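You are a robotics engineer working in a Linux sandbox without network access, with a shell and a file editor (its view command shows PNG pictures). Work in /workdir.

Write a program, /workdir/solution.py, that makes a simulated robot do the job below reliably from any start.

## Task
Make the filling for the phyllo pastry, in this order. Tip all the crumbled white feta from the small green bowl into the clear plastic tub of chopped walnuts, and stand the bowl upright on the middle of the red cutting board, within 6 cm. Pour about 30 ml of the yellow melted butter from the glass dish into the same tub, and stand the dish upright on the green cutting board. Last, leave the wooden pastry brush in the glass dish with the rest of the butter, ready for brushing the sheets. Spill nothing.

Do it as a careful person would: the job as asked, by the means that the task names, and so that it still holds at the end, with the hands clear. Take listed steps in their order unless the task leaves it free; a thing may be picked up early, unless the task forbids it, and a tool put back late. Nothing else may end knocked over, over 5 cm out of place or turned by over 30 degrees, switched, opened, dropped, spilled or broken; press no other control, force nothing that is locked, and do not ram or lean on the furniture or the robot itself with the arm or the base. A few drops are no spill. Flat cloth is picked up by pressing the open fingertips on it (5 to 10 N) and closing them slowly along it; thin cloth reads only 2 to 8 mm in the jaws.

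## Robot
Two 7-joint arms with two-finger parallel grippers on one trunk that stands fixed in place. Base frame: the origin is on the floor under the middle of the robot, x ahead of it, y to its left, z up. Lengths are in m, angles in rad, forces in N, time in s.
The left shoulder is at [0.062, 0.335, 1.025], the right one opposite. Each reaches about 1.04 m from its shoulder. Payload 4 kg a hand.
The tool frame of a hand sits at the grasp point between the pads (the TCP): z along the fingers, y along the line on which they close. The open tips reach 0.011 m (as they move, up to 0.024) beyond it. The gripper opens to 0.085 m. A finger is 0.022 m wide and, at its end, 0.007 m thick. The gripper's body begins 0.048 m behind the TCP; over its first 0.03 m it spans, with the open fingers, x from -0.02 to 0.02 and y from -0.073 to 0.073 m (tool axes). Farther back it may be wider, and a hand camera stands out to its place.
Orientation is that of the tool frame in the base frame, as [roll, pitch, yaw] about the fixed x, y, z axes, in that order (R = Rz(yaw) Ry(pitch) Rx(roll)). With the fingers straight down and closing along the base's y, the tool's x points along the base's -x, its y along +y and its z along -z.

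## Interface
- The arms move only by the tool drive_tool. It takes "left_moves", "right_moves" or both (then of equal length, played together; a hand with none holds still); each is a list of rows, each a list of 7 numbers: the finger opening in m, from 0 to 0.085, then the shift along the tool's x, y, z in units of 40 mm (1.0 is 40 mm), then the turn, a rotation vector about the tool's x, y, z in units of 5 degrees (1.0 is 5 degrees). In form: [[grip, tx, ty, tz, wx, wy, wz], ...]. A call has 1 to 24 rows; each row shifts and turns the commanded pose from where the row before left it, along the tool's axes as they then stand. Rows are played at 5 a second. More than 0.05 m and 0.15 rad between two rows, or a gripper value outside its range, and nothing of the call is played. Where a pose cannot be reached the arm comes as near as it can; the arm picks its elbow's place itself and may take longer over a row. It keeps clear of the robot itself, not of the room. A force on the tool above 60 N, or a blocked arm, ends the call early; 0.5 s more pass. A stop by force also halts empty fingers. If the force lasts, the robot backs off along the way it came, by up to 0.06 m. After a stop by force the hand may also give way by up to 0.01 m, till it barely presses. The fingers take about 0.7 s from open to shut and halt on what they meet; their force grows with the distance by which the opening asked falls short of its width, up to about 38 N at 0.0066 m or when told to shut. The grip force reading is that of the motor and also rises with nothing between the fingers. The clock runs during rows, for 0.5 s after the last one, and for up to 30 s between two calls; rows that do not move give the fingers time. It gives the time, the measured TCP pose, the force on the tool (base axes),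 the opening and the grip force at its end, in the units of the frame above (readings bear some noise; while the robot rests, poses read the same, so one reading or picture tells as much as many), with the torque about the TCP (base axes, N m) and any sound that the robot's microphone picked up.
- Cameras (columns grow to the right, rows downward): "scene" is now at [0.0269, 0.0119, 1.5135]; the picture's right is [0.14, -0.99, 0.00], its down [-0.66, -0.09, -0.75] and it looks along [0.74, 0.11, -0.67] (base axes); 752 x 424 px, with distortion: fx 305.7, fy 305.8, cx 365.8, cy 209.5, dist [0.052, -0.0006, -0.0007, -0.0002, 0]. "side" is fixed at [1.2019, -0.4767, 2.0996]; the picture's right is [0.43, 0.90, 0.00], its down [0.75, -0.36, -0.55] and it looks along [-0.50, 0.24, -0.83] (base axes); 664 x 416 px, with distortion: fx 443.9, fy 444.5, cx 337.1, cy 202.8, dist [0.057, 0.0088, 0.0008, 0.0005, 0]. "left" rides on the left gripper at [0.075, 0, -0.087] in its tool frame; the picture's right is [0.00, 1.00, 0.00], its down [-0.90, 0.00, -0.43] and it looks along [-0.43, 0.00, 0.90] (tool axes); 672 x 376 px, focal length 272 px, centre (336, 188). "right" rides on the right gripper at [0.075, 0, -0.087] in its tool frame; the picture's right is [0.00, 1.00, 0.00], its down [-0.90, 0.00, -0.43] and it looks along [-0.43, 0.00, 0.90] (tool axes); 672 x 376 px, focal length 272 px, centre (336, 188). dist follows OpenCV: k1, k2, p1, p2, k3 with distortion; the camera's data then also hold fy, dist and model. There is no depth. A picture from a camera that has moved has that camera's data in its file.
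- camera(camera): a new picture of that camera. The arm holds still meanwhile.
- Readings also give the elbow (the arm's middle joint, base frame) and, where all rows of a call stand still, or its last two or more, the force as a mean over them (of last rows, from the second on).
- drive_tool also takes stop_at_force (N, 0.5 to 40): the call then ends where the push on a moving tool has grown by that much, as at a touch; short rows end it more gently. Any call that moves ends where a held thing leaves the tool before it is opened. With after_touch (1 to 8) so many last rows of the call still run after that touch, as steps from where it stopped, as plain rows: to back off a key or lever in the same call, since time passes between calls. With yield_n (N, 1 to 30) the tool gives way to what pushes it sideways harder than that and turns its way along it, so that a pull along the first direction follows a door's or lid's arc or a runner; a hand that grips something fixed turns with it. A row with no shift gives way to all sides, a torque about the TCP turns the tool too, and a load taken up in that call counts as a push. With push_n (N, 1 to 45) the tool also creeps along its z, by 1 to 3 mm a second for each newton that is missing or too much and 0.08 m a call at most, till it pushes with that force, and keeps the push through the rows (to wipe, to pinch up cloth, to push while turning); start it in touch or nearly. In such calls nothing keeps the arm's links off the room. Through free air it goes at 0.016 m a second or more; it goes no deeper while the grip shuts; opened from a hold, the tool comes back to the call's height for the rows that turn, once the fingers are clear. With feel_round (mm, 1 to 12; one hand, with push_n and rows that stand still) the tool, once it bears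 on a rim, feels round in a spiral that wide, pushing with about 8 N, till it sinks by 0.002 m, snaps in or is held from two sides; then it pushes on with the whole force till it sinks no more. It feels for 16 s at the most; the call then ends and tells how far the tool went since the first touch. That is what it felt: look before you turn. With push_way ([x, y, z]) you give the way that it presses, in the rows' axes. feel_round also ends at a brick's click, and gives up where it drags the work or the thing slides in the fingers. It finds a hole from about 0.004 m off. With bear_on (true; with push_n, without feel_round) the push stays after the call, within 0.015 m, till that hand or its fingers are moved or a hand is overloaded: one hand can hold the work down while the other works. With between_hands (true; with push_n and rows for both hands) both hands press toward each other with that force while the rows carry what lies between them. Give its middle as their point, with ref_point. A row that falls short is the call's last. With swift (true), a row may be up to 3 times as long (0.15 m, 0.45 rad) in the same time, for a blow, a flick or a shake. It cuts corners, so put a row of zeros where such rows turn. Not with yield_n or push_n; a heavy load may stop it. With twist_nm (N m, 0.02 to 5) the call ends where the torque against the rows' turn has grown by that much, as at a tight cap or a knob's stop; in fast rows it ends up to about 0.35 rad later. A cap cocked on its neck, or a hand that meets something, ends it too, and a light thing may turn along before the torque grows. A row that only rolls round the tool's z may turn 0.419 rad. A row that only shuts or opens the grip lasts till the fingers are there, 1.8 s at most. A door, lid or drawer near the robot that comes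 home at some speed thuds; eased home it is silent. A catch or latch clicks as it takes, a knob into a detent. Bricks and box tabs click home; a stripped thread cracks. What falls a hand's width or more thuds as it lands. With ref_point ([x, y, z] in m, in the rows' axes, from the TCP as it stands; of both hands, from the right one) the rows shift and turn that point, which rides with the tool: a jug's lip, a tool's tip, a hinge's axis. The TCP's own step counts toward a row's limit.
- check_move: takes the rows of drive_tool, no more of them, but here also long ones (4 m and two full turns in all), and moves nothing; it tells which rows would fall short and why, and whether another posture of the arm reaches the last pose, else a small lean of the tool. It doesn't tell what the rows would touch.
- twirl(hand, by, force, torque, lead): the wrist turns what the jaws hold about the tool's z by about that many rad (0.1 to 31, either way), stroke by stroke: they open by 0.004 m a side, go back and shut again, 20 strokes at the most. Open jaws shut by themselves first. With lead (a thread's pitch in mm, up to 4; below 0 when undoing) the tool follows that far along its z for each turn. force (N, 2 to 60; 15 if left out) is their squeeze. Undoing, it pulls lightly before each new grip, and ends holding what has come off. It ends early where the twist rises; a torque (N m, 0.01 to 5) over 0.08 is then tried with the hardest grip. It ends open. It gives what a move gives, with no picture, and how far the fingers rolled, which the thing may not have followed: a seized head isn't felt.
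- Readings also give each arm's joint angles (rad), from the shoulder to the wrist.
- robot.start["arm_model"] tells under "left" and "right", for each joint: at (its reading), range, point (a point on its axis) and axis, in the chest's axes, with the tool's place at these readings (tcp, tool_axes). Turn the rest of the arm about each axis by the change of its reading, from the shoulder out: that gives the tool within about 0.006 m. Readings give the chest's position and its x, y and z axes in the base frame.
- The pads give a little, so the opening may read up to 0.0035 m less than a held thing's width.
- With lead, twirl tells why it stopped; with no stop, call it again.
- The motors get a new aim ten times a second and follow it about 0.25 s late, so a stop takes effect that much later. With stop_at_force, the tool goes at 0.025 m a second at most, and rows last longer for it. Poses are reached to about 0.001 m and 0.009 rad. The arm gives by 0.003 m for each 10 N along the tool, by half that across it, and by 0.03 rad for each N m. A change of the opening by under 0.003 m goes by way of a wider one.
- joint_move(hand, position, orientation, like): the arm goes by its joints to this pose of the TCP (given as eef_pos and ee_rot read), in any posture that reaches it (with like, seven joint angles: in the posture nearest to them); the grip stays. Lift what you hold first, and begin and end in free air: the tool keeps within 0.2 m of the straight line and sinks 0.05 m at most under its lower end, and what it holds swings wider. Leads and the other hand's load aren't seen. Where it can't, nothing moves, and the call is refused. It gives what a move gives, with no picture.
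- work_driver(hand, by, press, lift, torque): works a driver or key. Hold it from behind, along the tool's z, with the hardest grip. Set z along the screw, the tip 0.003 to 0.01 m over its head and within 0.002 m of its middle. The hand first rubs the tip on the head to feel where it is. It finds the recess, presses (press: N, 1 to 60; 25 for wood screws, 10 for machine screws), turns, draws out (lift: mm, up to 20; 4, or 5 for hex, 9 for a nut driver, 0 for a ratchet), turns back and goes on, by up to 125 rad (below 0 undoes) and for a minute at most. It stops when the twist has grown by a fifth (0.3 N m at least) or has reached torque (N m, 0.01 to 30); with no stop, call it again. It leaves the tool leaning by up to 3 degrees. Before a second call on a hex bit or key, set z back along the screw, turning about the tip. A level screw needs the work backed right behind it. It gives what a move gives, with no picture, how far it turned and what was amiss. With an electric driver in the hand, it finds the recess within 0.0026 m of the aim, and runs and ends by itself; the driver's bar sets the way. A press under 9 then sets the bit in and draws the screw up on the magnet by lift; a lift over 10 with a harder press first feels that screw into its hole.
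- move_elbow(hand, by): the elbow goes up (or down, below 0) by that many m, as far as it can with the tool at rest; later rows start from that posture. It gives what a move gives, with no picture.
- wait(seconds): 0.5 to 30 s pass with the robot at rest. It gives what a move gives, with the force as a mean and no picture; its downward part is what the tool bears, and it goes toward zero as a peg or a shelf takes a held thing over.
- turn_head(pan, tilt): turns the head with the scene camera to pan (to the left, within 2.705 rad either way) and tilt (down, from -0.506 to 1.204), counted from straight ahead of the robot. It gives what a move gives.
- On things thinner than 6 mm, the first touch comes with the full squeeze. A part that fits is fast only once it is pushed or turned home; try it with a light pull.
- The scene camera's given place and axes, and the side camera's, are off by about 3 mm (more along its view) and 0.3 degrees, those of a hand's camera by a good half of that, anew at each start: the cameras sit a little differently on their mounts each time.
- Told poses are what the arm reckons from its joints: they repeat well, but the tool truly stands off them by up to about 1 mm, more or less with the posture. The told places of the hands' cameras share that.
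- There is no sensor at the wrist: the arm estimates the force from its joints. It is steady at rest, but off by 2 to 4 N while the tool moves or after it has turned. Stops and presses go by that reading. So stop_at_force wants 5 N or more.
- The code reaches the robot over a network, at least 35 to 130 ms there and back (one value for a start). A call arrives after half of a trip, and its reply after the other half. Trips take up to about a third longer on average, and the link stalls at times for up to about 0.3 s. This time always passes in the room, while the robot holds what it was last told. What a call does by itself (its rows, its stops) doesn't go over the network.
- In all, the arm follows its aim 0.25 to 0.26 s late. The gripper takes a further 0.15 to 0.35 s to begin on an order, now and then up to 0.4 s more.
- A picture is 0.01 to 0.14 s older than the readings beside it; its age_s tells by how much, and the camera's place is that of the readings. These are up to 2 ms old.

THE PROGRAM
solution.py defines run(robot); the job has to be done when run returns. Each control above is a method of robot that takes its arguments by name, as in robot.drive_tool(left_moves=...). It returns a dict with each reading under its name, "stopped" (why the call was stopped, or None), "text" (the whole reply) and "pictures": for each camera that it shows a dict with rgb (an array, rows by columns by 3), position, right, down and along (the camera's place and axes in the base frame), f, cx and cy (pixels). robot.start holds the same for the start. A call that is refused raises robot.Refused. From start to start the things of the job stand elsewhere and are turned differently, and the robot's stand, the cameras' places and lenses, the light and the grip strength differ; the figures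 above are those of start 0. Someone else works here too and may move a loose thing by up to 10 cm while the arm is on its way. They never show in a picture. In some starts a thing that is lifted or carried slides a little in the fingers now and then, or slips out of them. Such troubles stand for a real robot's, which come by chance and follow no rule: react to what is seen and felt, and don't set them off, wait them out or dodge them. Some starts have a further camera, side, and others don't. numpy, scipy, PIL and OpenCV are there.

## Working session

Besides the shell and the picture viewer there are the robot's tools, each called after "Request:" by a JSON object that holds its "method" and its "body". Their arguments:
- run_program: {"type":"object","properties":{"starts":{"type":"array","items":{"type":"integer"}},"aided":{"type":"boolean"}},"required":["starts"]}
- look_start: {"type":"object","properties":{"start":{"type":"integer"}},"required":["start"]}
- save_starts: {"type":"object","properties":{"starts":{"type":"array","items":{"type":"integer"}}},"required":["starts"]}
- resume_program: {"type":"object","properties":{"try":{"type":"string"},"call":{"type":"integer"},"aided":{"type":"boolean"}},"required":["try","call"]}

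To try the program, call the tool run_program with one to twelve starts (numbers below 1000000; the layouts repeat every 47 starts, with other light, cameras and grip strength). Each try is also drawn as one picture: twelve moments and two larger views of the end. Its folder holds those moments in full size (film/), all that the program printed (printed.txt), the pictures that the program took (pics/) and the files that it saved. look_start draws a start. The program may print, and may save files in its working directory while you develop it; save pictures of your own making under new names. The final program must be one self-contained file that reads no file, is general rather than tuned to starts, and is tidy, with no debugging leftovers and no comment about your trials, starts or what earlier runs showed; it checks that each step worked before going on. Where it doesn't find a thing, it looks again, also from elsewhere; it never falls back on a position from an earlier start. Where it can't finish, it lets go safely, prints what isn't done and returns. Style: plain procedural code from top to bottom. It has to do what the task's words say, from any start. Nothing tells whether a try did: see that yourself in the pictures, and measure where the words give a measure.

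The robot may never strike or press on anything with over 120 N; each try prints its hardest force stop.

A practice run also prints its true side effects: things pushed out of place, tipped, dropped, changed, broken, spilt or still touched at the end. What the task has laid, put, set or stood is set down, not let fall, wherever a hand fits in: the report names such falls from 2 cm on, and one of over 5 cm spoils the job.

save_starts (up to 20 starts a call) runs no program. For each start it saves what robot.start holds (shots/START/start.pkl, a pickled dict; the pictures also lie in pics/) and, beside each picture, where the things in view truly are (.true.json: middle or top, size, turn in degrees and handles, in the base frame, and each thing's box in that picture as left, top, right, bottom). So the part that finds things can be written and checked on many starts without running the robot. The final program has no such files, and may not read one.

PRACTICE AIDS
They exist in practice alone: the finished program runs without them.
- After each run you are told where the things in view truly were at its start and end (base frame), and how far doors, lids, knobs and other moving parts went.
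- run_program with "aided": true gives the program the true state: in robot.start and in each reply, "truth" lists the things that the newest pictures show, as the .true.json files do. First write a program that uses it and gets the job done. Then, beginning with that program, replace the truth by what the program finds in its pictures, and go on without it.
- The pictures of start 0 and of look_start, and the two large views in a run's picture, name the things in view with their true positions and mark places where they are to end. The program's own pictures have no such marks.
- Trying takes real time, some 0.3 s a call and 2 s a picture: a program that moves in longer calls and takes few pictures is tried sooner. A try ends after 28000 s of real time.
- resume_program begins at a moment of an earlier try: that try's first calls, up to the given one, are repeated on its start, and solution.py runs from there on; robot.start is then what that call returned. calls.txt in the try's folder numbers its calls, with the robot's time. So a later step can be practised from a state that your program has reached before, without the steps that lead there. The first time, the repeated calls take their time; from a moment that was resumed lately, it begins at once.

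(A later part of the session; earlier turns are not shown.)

Request:
{"method": "run_program", "body": {"starts": [330,381,433,485,539,594,613,670,724,778,832,891]}}

```text
start 330: the program ran to its end; ended at 344 s after 187 calls; force stops 0; side effects: none; picture: runs/034_start330/film.png
truly, at the start (base frame, m): pinch bowl middle [0.827, 0.472, 0.968], turned -119.0 degrees; deli tub middle [0.325, 0.467, 0.982], turned 71.0 degrees; red cutting board top [0.646, 0.307, 0.952], turned 127.0 degrees; butter dish middle [0.718, 0.658, 0.968], turned -13.0 degrees; green cutting board top [0.274, 0.861, 0.956], turned 135.0 degrees; pastry brush middle [0.69, 0.315, 0.957], turned 63.0 degrees; rear right hob knob middle [0.387, 0.645, 0.956], turned to 0.0 degrees (shut 0.0, open 240.0)
truly, at the end (base frame, m): pinch bowl middle [0.631, 0.31, 0.98], turned 157.0 degrees; deli tub middle [0.325, 0.467, 0.982], turned 71.0 degrees; red cutting board top [0.646, 0.307, 0.952], turned 127.0 degrees; butter dish middle [0.27, 0.858, 0.984], turned 99.0 degrees; green cutting board top [0.274, 0.861, 0.956], turned 135.0 degrees; pastry brush middle [0.315, 0.902, 1.02], turned -136.0 degrees; rear right hob knob middle [0.387, 0.645, 0.956], turned to 0.0 degrees (shut 0.0, open 240.0); rear left hob knob middle [0.445, 0.706, 0.956], turned to 0.0 degrees (shut 0.0, open 240.0); front left hob knob middle [0.538, 0.798, 0.956], turned to 0.0 degrees (shut 0.0, open 240.0); cutting board middle [0.266, 0.87, 0.95], turned 136.0 degrees; front right hob knob middle [0.596, 0.853, 0.956], turned to 0.0 degrees (shut 0.0, open 240.0)
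truly, parts that move: rear right hob knob turns from 0 (shut) to 240 (open) degrees: 0 at the start, 0 to 0 on the way, 0 at the end; rear left hob knob turns from 0 (shut) to 240 (open) degrees: 0 at the start, 0 to 0 on the way, 0 at the end; front left hob knob turns from 0 (shut) to 240 (open) degrees: 0 at the start, 0 to 0 on the way, 0 at the end; front right hob knob turns from 0 (shut) to 240 (open) degrees: 0 at the start, 0 to 0 on the way, 0 at the end; cutlery drawer slides from 0 (shut) to 320 (open) mm: 0 at the start, 0 to 0 on the way, 0 at the end
Setback: the fingers missed the brush
Poured 27 ml of butter.

start 381: the program ran to its end; ended at 315 s after 183 calls; force stops 0; side effects: none; picture: runs/034_start381/film.png
truly, at the start (base frame, m): pinch bowl middle [0.978, -0.04, 0.968], turned -126.0 degrees; deli tub middle [0.432, 0.384, 0.982], turned -86.0 degrees; red cutting board top [0.574, 0.011, 0.952], turned 82.0 degrees; butter dish middle [0.84, 0.125, 0.968], turned -62.0 degrees; green cutting board top [0.703, 0.665, 0.956], turned 90.0 degrees; pastry brush middle [0.605, -0.099, 0.957], turned -45.0 degrees; serving spoon middle [0.688, -0.284, 0.95], turned -17.0 degrees; cutlery drawer middle [0.564, -0.37, 0.783], slid to 0.0 (shut 0.0, open 0.32)
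truly, at the end (base frame, m): pinch bowl middle [0.564, 0.036, 0.98], turned -79.0 degrees; deli tub middle [0.432, 0.384, 0.982], turned -86.0 degrees; red cutting board top [0.574, 0.011, 0.952], turned 82.0 degrees; butter dish middle [0.694, 0.682, 0.984], turned -63.0 degrees; green cutting board top [0.703, 0.665, 0.956], turned 90.0 degrees; pastry brush middle [0.749, 0.712, 1.021], turned -150.0 degrees
truly, parts that move: cutlery drawer slides from 0 (shut) to 320 (open) mm: 0 at the start, 0 to 0 on the way, 0 at the end; rear right hob knob turns from 0 (shut) to 240 (open) degrees: 0 at the start, 0 to 0 on the way, 0 at the end; rear left hob knob turns from 0 (shut) to 240 (open) degrees: 0 at the start, 0 to 0 on the way, 0 at the end; front left hob knob turns from 0 (shut) to 240 (open) degrees: 0 at the start, 0 to 0 on the way, 0 at the end; front right hob knob turns from 0 (shut) to 240 (open) degrees: 0 at the start, 0 to 0 on the way, 0 at the end; kitchen scale tare button slides from 0 (shut) to 2 (open) mm: -0 at the start, -0 to -0 on the way, -0 at the end
Poured 31 ml of butter.

start 433: the program ran to its end; ended at 318 s after 179 calls; force stops 0; side effects: none; picture: runs/034_start433/film.png
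truly, at the start (base frame, m): pinch bowl middle [0.903, -0.068, 0.968], turned 32.0 degrees; deli tub middle [0.351, 0.382, 0.982], turned 83.0 degrees; red cutting board top [0.474, 0.011, 0.952], turned 82.0 degrees; butter dish middle [0.899, 0.236, 0.968], turned -28.0 degrees; green cutting board top [0.603, 0.665, 0.956], turned 90.0 degrees; pastry brush middle [0.52, 0.065, 0.957], turned 54.0 degrees; serving spoon middle [0.588, -0.284, 0.95], turned -17.0 degrees; cutlery drawer middle [0.464, -0.37, 0.783], slid to 0.0 (shut 0.0, open 0.32); cutting board middle [0.474, 0.031, 0.946], turned 82.0 degrees; rear right hob knob middle [0.529, 0.433, 0.956], turned to 0.0 degrees (shut 0.0, open 240.0)
truly, at the end (base frame, m): pinch bowl middle [0.468, 0.032, 0.98], turned 83.0 degrees; deli tub middle [0.351, 0.382, 0.982], turned 83.0 degrees; red cutting board top [0.474, 0.011, 0.952], turned 82.0 degrees; butter dish middle [0.598, 0.675, 0.984], turned -64.0 degrees; green cutting board top [0.603, 0.665, 0.956], turned 90.0 degrees; pastry brush middle [0.629, 0.729, 1.02], turned -119.0 degrees; cutting board middle [0.603, 0.677, 0.95], turned 91.0 degrees; rear right hob knob middle [0.529, 0.433, 0.956], turned to 0.0 degrees (shut 0.0, open 240.0); rear left hob knob middle [0.614, 0.434, 0.956], turned to 0.0 degrees (shut 0.0, open 240.0)
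truly, parts that move: cutlery drawer slides from 0 (shut) to 320 (open) mm: 0 at the start, 0 to 0 on the way, 0 at the end; rear right hob knob turns from 0 (shut) to 240 (open) degrees: 0 at the start, 0 to 0 on the way, 0 at the end; rear left hob knob turns from 0 (shut) to 240 (open) degrees: 0 at the start, 0 to 0 on the way, 0 at the end; front left hob knob turns from 0 (shut) to 240 (open) degrees: 0 at the start, 0 to 0 on the way, 0 at the end; front right hob knob turns from 0 (shut) to 240 (open) degrees: 0 at the start, 0 to 0 on the way, 0 at the end; kitchen scale tare button slides from 0 (shut) to 2 (open) mm: -0 at the start, -0 to -0 on the way, -0 at the end
Poured 27 ml of butter.

start 485: the program ran to its end; ended at 368 s after 204 calls; force stops 0; side effects: none; picture: runs/034_start485/film.png
truly, at the start (base frame, m): pinch bowl middle [0.517, -0.824, 0.968], turned 125.0 degrees; deli tub middle [0.455, -0.276, 0.982], turned -44.0 degrees; red cutting board top [0.307, -0.575, 0.952], turned 37.0 degrees; butter dish middle [0.718, -0.76, 0.968], turned 71.0 degrees; green cutting board top [0.861, -0.204, 0.956], turned 45.0 degrees; pastry brush middle [0.326, -0.58, 0.957], turned 100.0 degrees; cutting board middle [0.321, -0.561, 0.946], turned 37.0 degrees
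truly, at the end (base frame, m): pinch bowl middle [0.317, -0.558, 0.98], turned 96.0 degrees; deli tub middle [0.455, -0.276, 0.982], turned -44.0 degrees; red cutting board top [0.307, -0.575, 0.952], turned 37.0 degrees; butter dish middle [0.868, -0.19, 0.984], turned 169.0 degrees; green cutting board top [0.861, -0.204, 0.956], turned 45.0 degrees; pastry brush middle [0.929, -0.207, 1.021], turned 165.0 degrees; cutting board middle [0.321, -0.561, 0.946], turned 37.0 degrees; serving spoon middle [0.179, -0.864, 0.95], turned -62.0 degrees; microwave door middle [-0.048, 0.663, 1.149], turned to 0.0 degrees (shut 0.0, open 100.0)
truly, parts that move: microwave door turns from 0 (shut) to 100 (open) degrees: 0 at the start, 0 to 0 on the way, 0 at the end; rear right hob knob turns from 0 (shut) to 240 (open) degrees: 0 at the start, 0 to 0 on the way, 0 at the end; cutlery drawer slides from 0 (shut) to 320 (open) mm: 0 at the start, 0 to 0 on the way, 0 at the end; rear left hob knob turns from 0 (shut) to 240 (open) degrees: 0 at the start, 0 to 0 on the way, 0 at the end; front left hob knob turns from 0 (shut) to 240 (open) degrees: 0 at the start, 0 to 0 on the way, 0 at the end; front right hob knob turns from 0 (shut) to 240 (open) degrees: 0 at the start, 0 to 0 on the way, 0 at the end
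Setback: the brush slipped out of the fingers
Poured 31 ml of butter.

start 539: the program ran to its end; ended at 328 s after 184 calls; force stops 0; side effects: none; picture: runs/034_start539/film.png
truly, at the start (base frame, m): pinch bowl middle [0.933, -0.028, 0.968], turned 84.0 degrees; deli tub middle [0.386, 0.345, 0.982], turned 93.0 degrees; red cutting board top [0.524, -0.039, 0.952], turned 82.0 degrees; butter dish middle [0.885, 0.176, 0.968], turned -3.0 degrees; green cutting board top [0.653, 0.615, 0.956], turned 90.0 degrees; pastry brush middle [0.577, -0.005, 0.957], turned -179.0 degrees; serving spoon middle [0.638, -0.334, 0.95], turned -17.0 degrees; cutlery drawer middle [0.514, -0.42, 0.783], slid to 0.0 (shut 0.0, open 0.32); cutting board middle [0.524, -0.019, 0.946], turned 82.0 degrees
truly, at the end (base frame, m): pinch bowl middle [0.525, -0.014, 0.98], turned 46.0 degrees; deli tub middle [0.386, 0.345, 0.982], turned 93.0 degrees; red cutting board top [0.524, -0.039, 0.952], turned 82.0 degrees; butter dish middle [0.654, 0.63, 0.984], turned -29.0 degrees; green cutting board top [0.653, 0.615, 0.956], turned 90.0 degrees; pastry brush middle [0.685, 0.684, 1.022], turned -120.0 degrees; cutting board middle [0.653, 0.627, 0.95], turned 91.0 degrees
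truly, parts that move: cutlery drawer slides from 0 (shut) to 320 (open) mm: 0 at the start, 0 to 0 on the way, 0 at the end; rear right hob knob turns from 0 (shut) to 240 (open) degrees: 0 at the start, 0 to 0 on the way, 0 at the end; rear left hob knob turns from 0 (shut) to 240 (open) degrees: 0 at the start, 0 to 0 on the way, 0 at the end; front left hob knob turns from 0 (shut) to 240 (open) degrees: 0 at the start, 0 to 0 on the way, 0 at the end; front right hob knob turns from 0 (shut) to 240 (open) degrees: 0 at the start, 0 to 0 on the way, 0 at the end
Poured 35 ml of butter.

start 594: the program ran to its end; ended at 276 s after 170 calls; force stops 0; side effects: none; picture: runs/034_start594/film.png
truly, at the start (base frame, m): pinch bowl middle [0.475, -0.891, 0.968], turned 105.0 degrees; deli tub middle [0.469, -0.247, 0.982], turned 62.0 degrees; red cutting board top [0.307, -0.575, 0.952], turned 37.0 degrees; butter dish middle [0.79, -0.695, 0.968], turned -141.0 degrees; green cutting board top [0.861, -0.204, 0.956], turned 45.0 degrees; pastry brush middle [0.371, -0.552, 0.957], turned 136.0 degrees; cutting board middle [0.321, -0.561, 0.946], turned 37.0 degrees
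truly, at the end (base frame, m): pinch bowl middle [0.313, -0.564, 0.98], turned 91.0 degrees; deli tub middle [0.469, -0.247, 0.982], turned 62.0 degrees; red cutting board top [0.307, -0.575, 0.952], turned 37.0 degrees; butter dish middle [0.856, -0.2, 0.984], turned -100.0 degrees; green cutting board top [0.861, -0.204, 0.956], turned 45.0 degrees; pastry brush middle [0.919, -0.2, 1.021], turned -180.0 degrees; cutting board middle [0.321, -0.561, 0.946], turned 37.0 degrees; serving spoon middle [0.179, -0.864, 0.95], turned -62.0 degrees
truly, parts that move: rear right hob knob turns from 0 (shut) to 240 (open) degrees: 0 at the start, 0 to 0 on the way, 0 at the end; rear left hob knob turns from 0 (shut) to 240 (open) degrees: 0 at the start, 0 to 0 on the way, 0 at the end; front left hob knob turns from 0 (shut) to 240 (open) degrees: 0 at the start, 0 to 0 on the way, 0 at the end; front right hob knob turns from 0 (shut) to 240 (open) degrees: 0 at the start, 0 to 0 on the way, 0 at the end; kitchen scale tare button slides from 0 (shut) to 2 (open) mm: -0 at the start, -0 to -0 on the way, -0 at the end
Poured 28 ml of butter.

start 613: the program ran to its end; ended at 314 s after 186 calls; force stops 0; side effects: none; picture: runs/034_start613/film.png
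truly, at the start (base frame, m): pinch bowl middle [0.919, -0.352, 0.968], turned 38.0 degrees; deli tub middle [0.547, 0.16, 0.982], turned -156.0 degrees; red cutting board top [0.674, -0.239, 0.952], turned 82.0 degrees; butter dish middle [0.965, -0.002, 0.968], turned -46.0 degrees; green cutting board top [0.803, 0.415, 0.956], turned 90.0 degrees; pastry brush middle [0.663, -0.217, 0.957], turned 175.0 degrees
truly, at the end (base frame, m): pinch bowl middle [0.676, -0.222, 0.98], turned 138.0 degrees; deli tub middle [0.547, 0.16, 0.982], turned -156.0 degrees; red cutting board top [0.674, -0.239, 0.952], turned 82.0 degrees; butter dish middle [0.806, 0.425, 0.984], turned 23.0 degrees; green cutting board top [0.803, 0.415, 0.956], turned 90.0 degrees; pastry brush middle [0.861, 0.394, 1.021], turned 151.0 degrees
truly, parts that move: cutlery drawer slides from 0 (shut) to 320 (open) mm: 0 at the start, 0 to 0 on the way, 0 at the end; rear right hob knob turns from 0 (shut) to 240 (open) degrees: 0 at the start, 0 to 0 on the way, 0 at the end; rear left hob knob turns from 0 (shut) to 240 (open) degrees: 0 at the start, 0 to 0 on the way, 0 at the end; front left hob knob turns from 0 (shut) to 240 (open) degrees: 0 at the start, 0 to 0 on the way, 0 at the end; front right hob knob turns from 0 (shut) to 240 (open) degrees: 0 at the start, 0 to 0 on the way, 0 at the end; kitchen scale tare button slides from 0 (shut) to 2 (open) mm: -0 at the start, -0 to -0 on the way, -0 at the end
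Setback: the brush is not where it was
Poured 32 ml of butter.

start 670: the program ran to its end; ended at 311 s after 186 calls; force stops 0; side effects: none; picture: runs/034_start670/film.png
truly, at the start (base frame, m): pinch bowl middle [0.872, -0.221, 0.968], turned -100.0 degrees; deli tub middle [0.552, 0.104, 0.982], turned 90.0 degrees; red cutting board top [0.574, -0.189, 0.952], turned 82.0 degrees; butter dish middle [0.863, -0.068, 0.968], turned -27.0 degrees; green cutting board top [0.703, 0.465, 0.956], turned 90.0 degrees; pastry brush middle [0.593, -0.099, 0.957], turned -20.0 degrees; cutting board middle [0.574, -0.169, 0.946], turned 82.0 degrees; rear right hob knob middle [0.629, 0.233, 0.956], turned to 0.0 degrees (shut 0.0, open 240.0)
truly, at the end (base frame, m): pinch bowl middle [0.57, -0.157, 0.98], turned 0.0 degrees; deli tub middle [0.552, 0.104, 0.982], turned 90.0 degrees; red cutting board top [0.574, -0.189, 0.952], turned 82.0 degrees; butter dish middle [0.698, 0.487, 0.984], turned -29.0 degrees; green cutting board top [0.703, 0.465, 0.956], turned 90.0 degrees; pastry brush middle [0.743, 0.531, 1.021], turned -135.0 degrees; plastic wrapper middle [0.612, 0.845, 0.951], its own corners [[0.718, 0.791, 0.945], [0.743, 0.901, 0.944], [0.502, 0.911, 0.94], [0.49, 0.776, 0.94]], 70% lying open
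truly, parts that move: rear right hob knob turns from 0 (shut) to 240 (open) degrees: 0 at the start, 0 to 0 on the way, 0 at the end; cutlery drawer slides from 0 (shut) to 320 (open) mm: 0 at the start, 0 to 0 on the way, 0 at the end; rear left hob knob turns from 0 (shut) to 240 (open) degrees: 0 at the start, 0 to 0 on the way, 0 at the end; front left hob knob turns from 0 (shut) to 240 (open) degrees: 0 at the start, 0 to 0 on the way, 0 at the end; kitchen scale tare button slides from 0 (shut) to 2 (open) mm: -0 at the start, -0 to -0 on the way, -0 at the end; front right hob knob turns from 0 (shut) to 240 (open) degrees: 0 at the start, 0 to 0 on the way, 0 at the end
Poured 31 ml of butter.
Setback: the brush slipped out of the fingers

start 724: the program ran to its end; ended at 314 s after 183 calls; force stops 0; side effects: none; picture: runs/034_start724/film.png
truly, at the start (base frame, m): pinch bowl middle [0.824, -0.186, 0.968], turned -99.0 degrees; deli tub middle [0.552, 0.054, 0.982], turned 90.0 degrees; red cutting board top [0.574, -0.239, 0.952], turned 82.0 degrees; butter dish middle [0.974, -0.023, 0.968], turned -164.0 degrees; green cutting board top [0.703, 0.415, 0.956], turned 90.0 degrees; pastry brush middle [0.561, -0.173, 0.957], turned -54.0 degrees; rear right hob knob middle [0.629, 0.183, 0.956], turned to 0.0 degrees (shut 0.0, open 240.0)
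truly, at the end (base frame, m): pinch bowl middle [0.567, -0.221, 0.98], turned -3.0 degrees; deli tub middle [0.552, 0.054, 0.982], turned 90.0 degrees; red cutting board top [0.574, -0.239, 0.952], turned 82.0 degrees; butter dish middle [0.693, 0.429, 0.984], turned -94.0 degrees; green cutting board top [0.703, 0.415, 0.956], turned 90.0 degrees; pastry brush middle [0.738, 0.474, 1.021], turned -135.0 degrees; plastic wrapper middle [0.612, 0.795, 0.951], its own corners [[0.718, 0.741, 0.945], [0.743, 0.851, 0.944], [0.502, 0.861, 0.94], [0.49, 0.726, 0.94]], 70% lying open; serving spoon middle [0.688, -0.534, 0.95], turned -17.0 degrees
truly, parts that move: rear right hob knob turns from 0 (shut) to 240 (open) degrees: 0 at the start, 0 to 0 on the way, 0 at the end; cutlery drawer slides from 0 (shut) to 320 (open) mm: 0 at the start, 0 to 0 on the way, 0 at the end; rear left hob knob turns from 0 (shut) to 240 (open) degrees: 0 at the start, 0 to 0 on the way, 0 at the end; front left hob knob turns from 0 (shut) to 240 (open) degrees: 0 at the start, 0 to 0 on the way, 0 at the end; front right hob knob turns from 0 (shut) to 240 (open) degrees: 0 at the start, 0 to 0 on the way, 0 at the end
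Poured 32 ml of butter.

start 778: the program ran to its end; ended at 293 s after 172 calls; force stops 0; side effects: none; picture: runs/034_start778/film.png
truly, at the start (base frame, m): pinch bowl middle [0.87, -0.288, 0.968], turned 171.0 degrees; deli tub middle [0.454, 0.168, 0.982], turned 121.0 degrees; red cutting board top [0.574, -0.189, 0.952], turned 82.0 degrees; butter dish middle [0.834, 0.081, 0.968], turned -161.0 degrees; green cutting board top [0.703, 0.465, 0.956], turned 90.0 degrees; pastry brush middle [0.582, -0.078, 0.957], turned 135.0 degrees; rear right hob knob middle [0.629, 0.233, 0.956], turned to 0.0 degrees (shut 0.0, open 240.0)
truly, at the end (base frame, m): pinch bowl middle [0.58, -0.168, 0.98], turned 118.0 degrees; deli tub middle [0.454, 0.168, 0.982], turned 121.0 degrees; red cutting board top [0.574, -0.189, 0.952], turned 82.0 degrees; butter dish middle [0.706, 0.474, 0.984], turned 156.0 degrees; green cutting board top [0.703, 0.465, 0.956], turned 90.0 degrees; pastry brush middle [0.75, 0.519, 1.021], turned -134.0 degrees; plastic wrapper middle [0.612, 0.845, 0.951], its own corners [[0.718, 0.791, 0.945], [0.743, 0.901, 0.944], [0.502, 0.911, 0.94], [0.49, 0.776, 0.94]], 70% lying open
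truly, parts that move: rear right hob knob turns from 0 (shut) to 240 (open) degrees: 0 at the start, 0 to 0 on the way, 0 at the end; cutlery drawer slides from 0 (shut) to 320 (open) mm: 0 at the start, 0 to 0 on the way, 0 at the end; rear left hob knob turns from 0 (shut) to 240 (open) degrees: 0 at the start, 0 to 0 on the way, 0 at the end; front left hob knob turns from 0 (shut) to 240 (open) degrees: 0 at the start, 0 to 0 on the way, 0 at the end; front right hob knob turns from 0 (shut) to 240 (open) degrees: 0 at the start, 0 to 0 on the way, 0 at the end; kitchen scale tare button slides from 0 (shut) to 2 (open) mm: -0 at the start, -0 to -0 on the way, -0 at the end
Poured 29 ml of butter.

start 832: the program ran to its end; ended at 299 s after 173 calls; force stops 0; side effects: none; picture: runs/034_start832/film.png
truly, at the start (base frame, m): pinch bowl middle [0.838, -0.293, 0.968], turned 169.0 degrees; deli tub middle [0.552, 0.004, 0.982], turned 90.0 degrees; red cutting board top [0.574, -0.289, 0.952], turned 82.0 degrees; butter dish middle [0.918, -0.108, 0.968], turned 72.0 degrees; green cutting board top [0.703, 0.365, 0.956], turned 90.0 degrees; pastry brush middle [0.559, -0.305, 0.957], turned -52.0 degrees; rear right hob knob middle [0.629, 0.133, 0.956], turned to 0.0 degrees (shut 0.0, open 240.0); cutting board middle [0.574, -0.269, 0.946], turned 82.0 degrees
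truly, at the end (base frame, m): pinch bowl middle [0.574, -0.27, 0.98], turned -98.0 degrees; deli tub middle [0.552, 0.004, 0.982], turned 90.0 degrees; red cutting board top [0.574, -0.289, 0.952], turned 82.0 degrees; butter dish middle [0.703, 0.374, 0.984], turned 138.0 degrees; green cutting board top [0.703, 0.365, 0.956], turned 90.0 degrees; pastry brush middle [0.747, 0.329, 1.021], turned 135.0 degrees; plastic wrapper middle [0.612, 0.746, 0.951], its own corners [[0.718, 0.691, 0.945], [0.742, 0.801, 0.944], [0.502, 0.811, 0.94], [0.489, 0.676, 0.94]], 70% lying open; serving spoon middle [0.688, -0.584, 0.95], turned -17.0 degrees
truly, parts that move: rear right hob knob turns from 0 (shut) to 240 (open) degrees: 0 at the start, 0 to 0 on the way, 0 at the end; cutlery drawer slides from 0 (shut) to 320 (open) mm: 0 at the start, 0 to 0 on the way, 0 at the end; rear left hob knob turns from 0 (shut) to 240 (open) degrees: 0 at the start, 0 to 0 on the way, 0 at the end; front left hob knob turns from 0 (shut) to 240 (open) degrees: 0 at the start, 0 to 0 on the way, 0 at the end; front right hob knob turns from 0 (shut) to 240 (open) degrees: 0 at the start, 0 to 0 on the way, 0 at the end
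Poured 27 ml of butter.

start 891: the program ran to its end; ended at 302 s after 180 calls; force stops 0; side effects: none; picture: runs/034_start891/film.png
truly, at the start (base frame, m): pinch bowl middle [0.902, -0.198, 0.968], turned 3.0 degrees; deli tub middle [0.602, 0.104, 0.982], turned 90.0 degrees; red cutting board top [0.624, -0.189, 0.952], turned 82.0 degrees; butter dish middle [0.89, 0.052, 0.968], turned -1.0 degrees; green cutting board top [0.753, 0.465, 0.956], turned 90.0 degrees; pastry brush middle [0.644, -0.113, 0.957], turned -71.0 degrees; cutting board middle [0.624, -0.169, 0.946], turned 82.0 degrees
truly, at the end (base frame, m): pinch bowl middle [0.626, -0.166, 0.98], turned 107.0 degrees; deli tub middle [0.602, 0.104, 0.982], turned 90.0 degrees; red cutting board top [0.624, -0.189, 0.952], turned 82.0 degrees; butter dish middle [0.759, 0.479, 0.984], turned -45.0 degrees; green cutting board top [0.753, 0.465, 0.956], turned 90.0 degrees; pastry brush middle [0.803, 0.523, 1.021], turned -135.0 degrees
truly, parts that move: cutlery drawer slides from 0 (shut) to 320 (open) mm: 0 at the start, 0 to 0 on the way, 0 at the end; rear right hob knob turns from 0 (shut) to 240 (open) degrees: 0 at the start, 0 to 0 on the way, 0 at the end; rear left hob knob turns from 0 (shut) to 240 (open) degrees: 0 at the start, 0 to 0 on the way, 0 at the end; front left hob knob turns from 0 (shut) to 240 (open) degrees: 0 at the start, 0 to 0 on the way, 0 at the end; front right hob knob turns from 0 (shut) to 240 (open) degrees: 0 at the start, 0 to 0 on the way, 0 at the end
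Poured 29 ml of butter.
```

```bash
cd /workdir/dev; export OMP_NUM_THREADS=1; timeout 560 python3 ver.py '034*' | cut -c1-80; cmp ../solution.py ../runs/034_start891/solution.py && echo same; grep -n -i "truth\|open(\|pickle\|trial\|debug\|TODO\|start [0-9]" ../solution.py; awk 'length>120' ../solution.py | wc -l
```

```text
034_start330 standing dish ml before [113] after [91, 90, 114] | Setback: the fi
034_start381 standing dish ml before [110, 118] after [86] | Poured 31 ml of but
034_start433 standing dish ml before [112, 115] after [88, 109] | Poured 27 ml o
034_start485 standing dish ml before [115, 117] after [92, 90, 115] | Setback: t
034_start539 standing dish ml before [115, 112] after [82, 106] | Poured 35 ml o
034_start594 standing dish ml before [115, 118] after [82, 83, 113] | Poured 28 
034_start613 standing dish ml before [112, 98, 118] after [86, 81, 108] | Setbac
034_start670 standing dish ml before [113, 115, 119] after [85, 85] | Poured 31 
034_start724 standing dish ml before [106, 116] after [89, 83] | Poured 32 ml of
034_start778 standing dish ml before [114, 115] after [89, 87, 116] | Poured 29 
034_start832 standing dish ml before [120] after [90, 84] | Poured 27 ml of butt
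034_start891 standing dish ml before [116, 113, 112, 120] after [88, 82] | Poure
same
0
```

View /workdir/dev/m1.png

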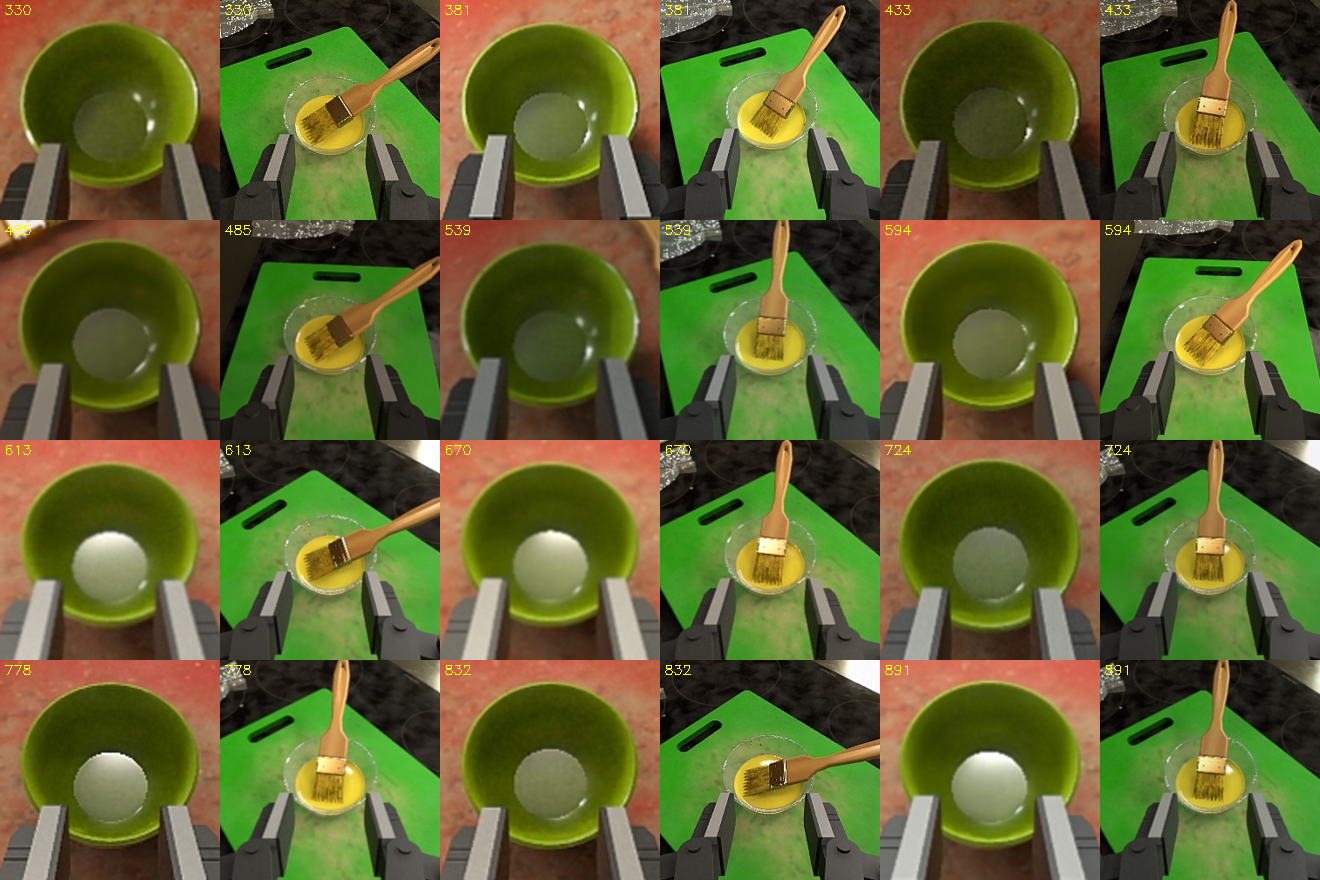

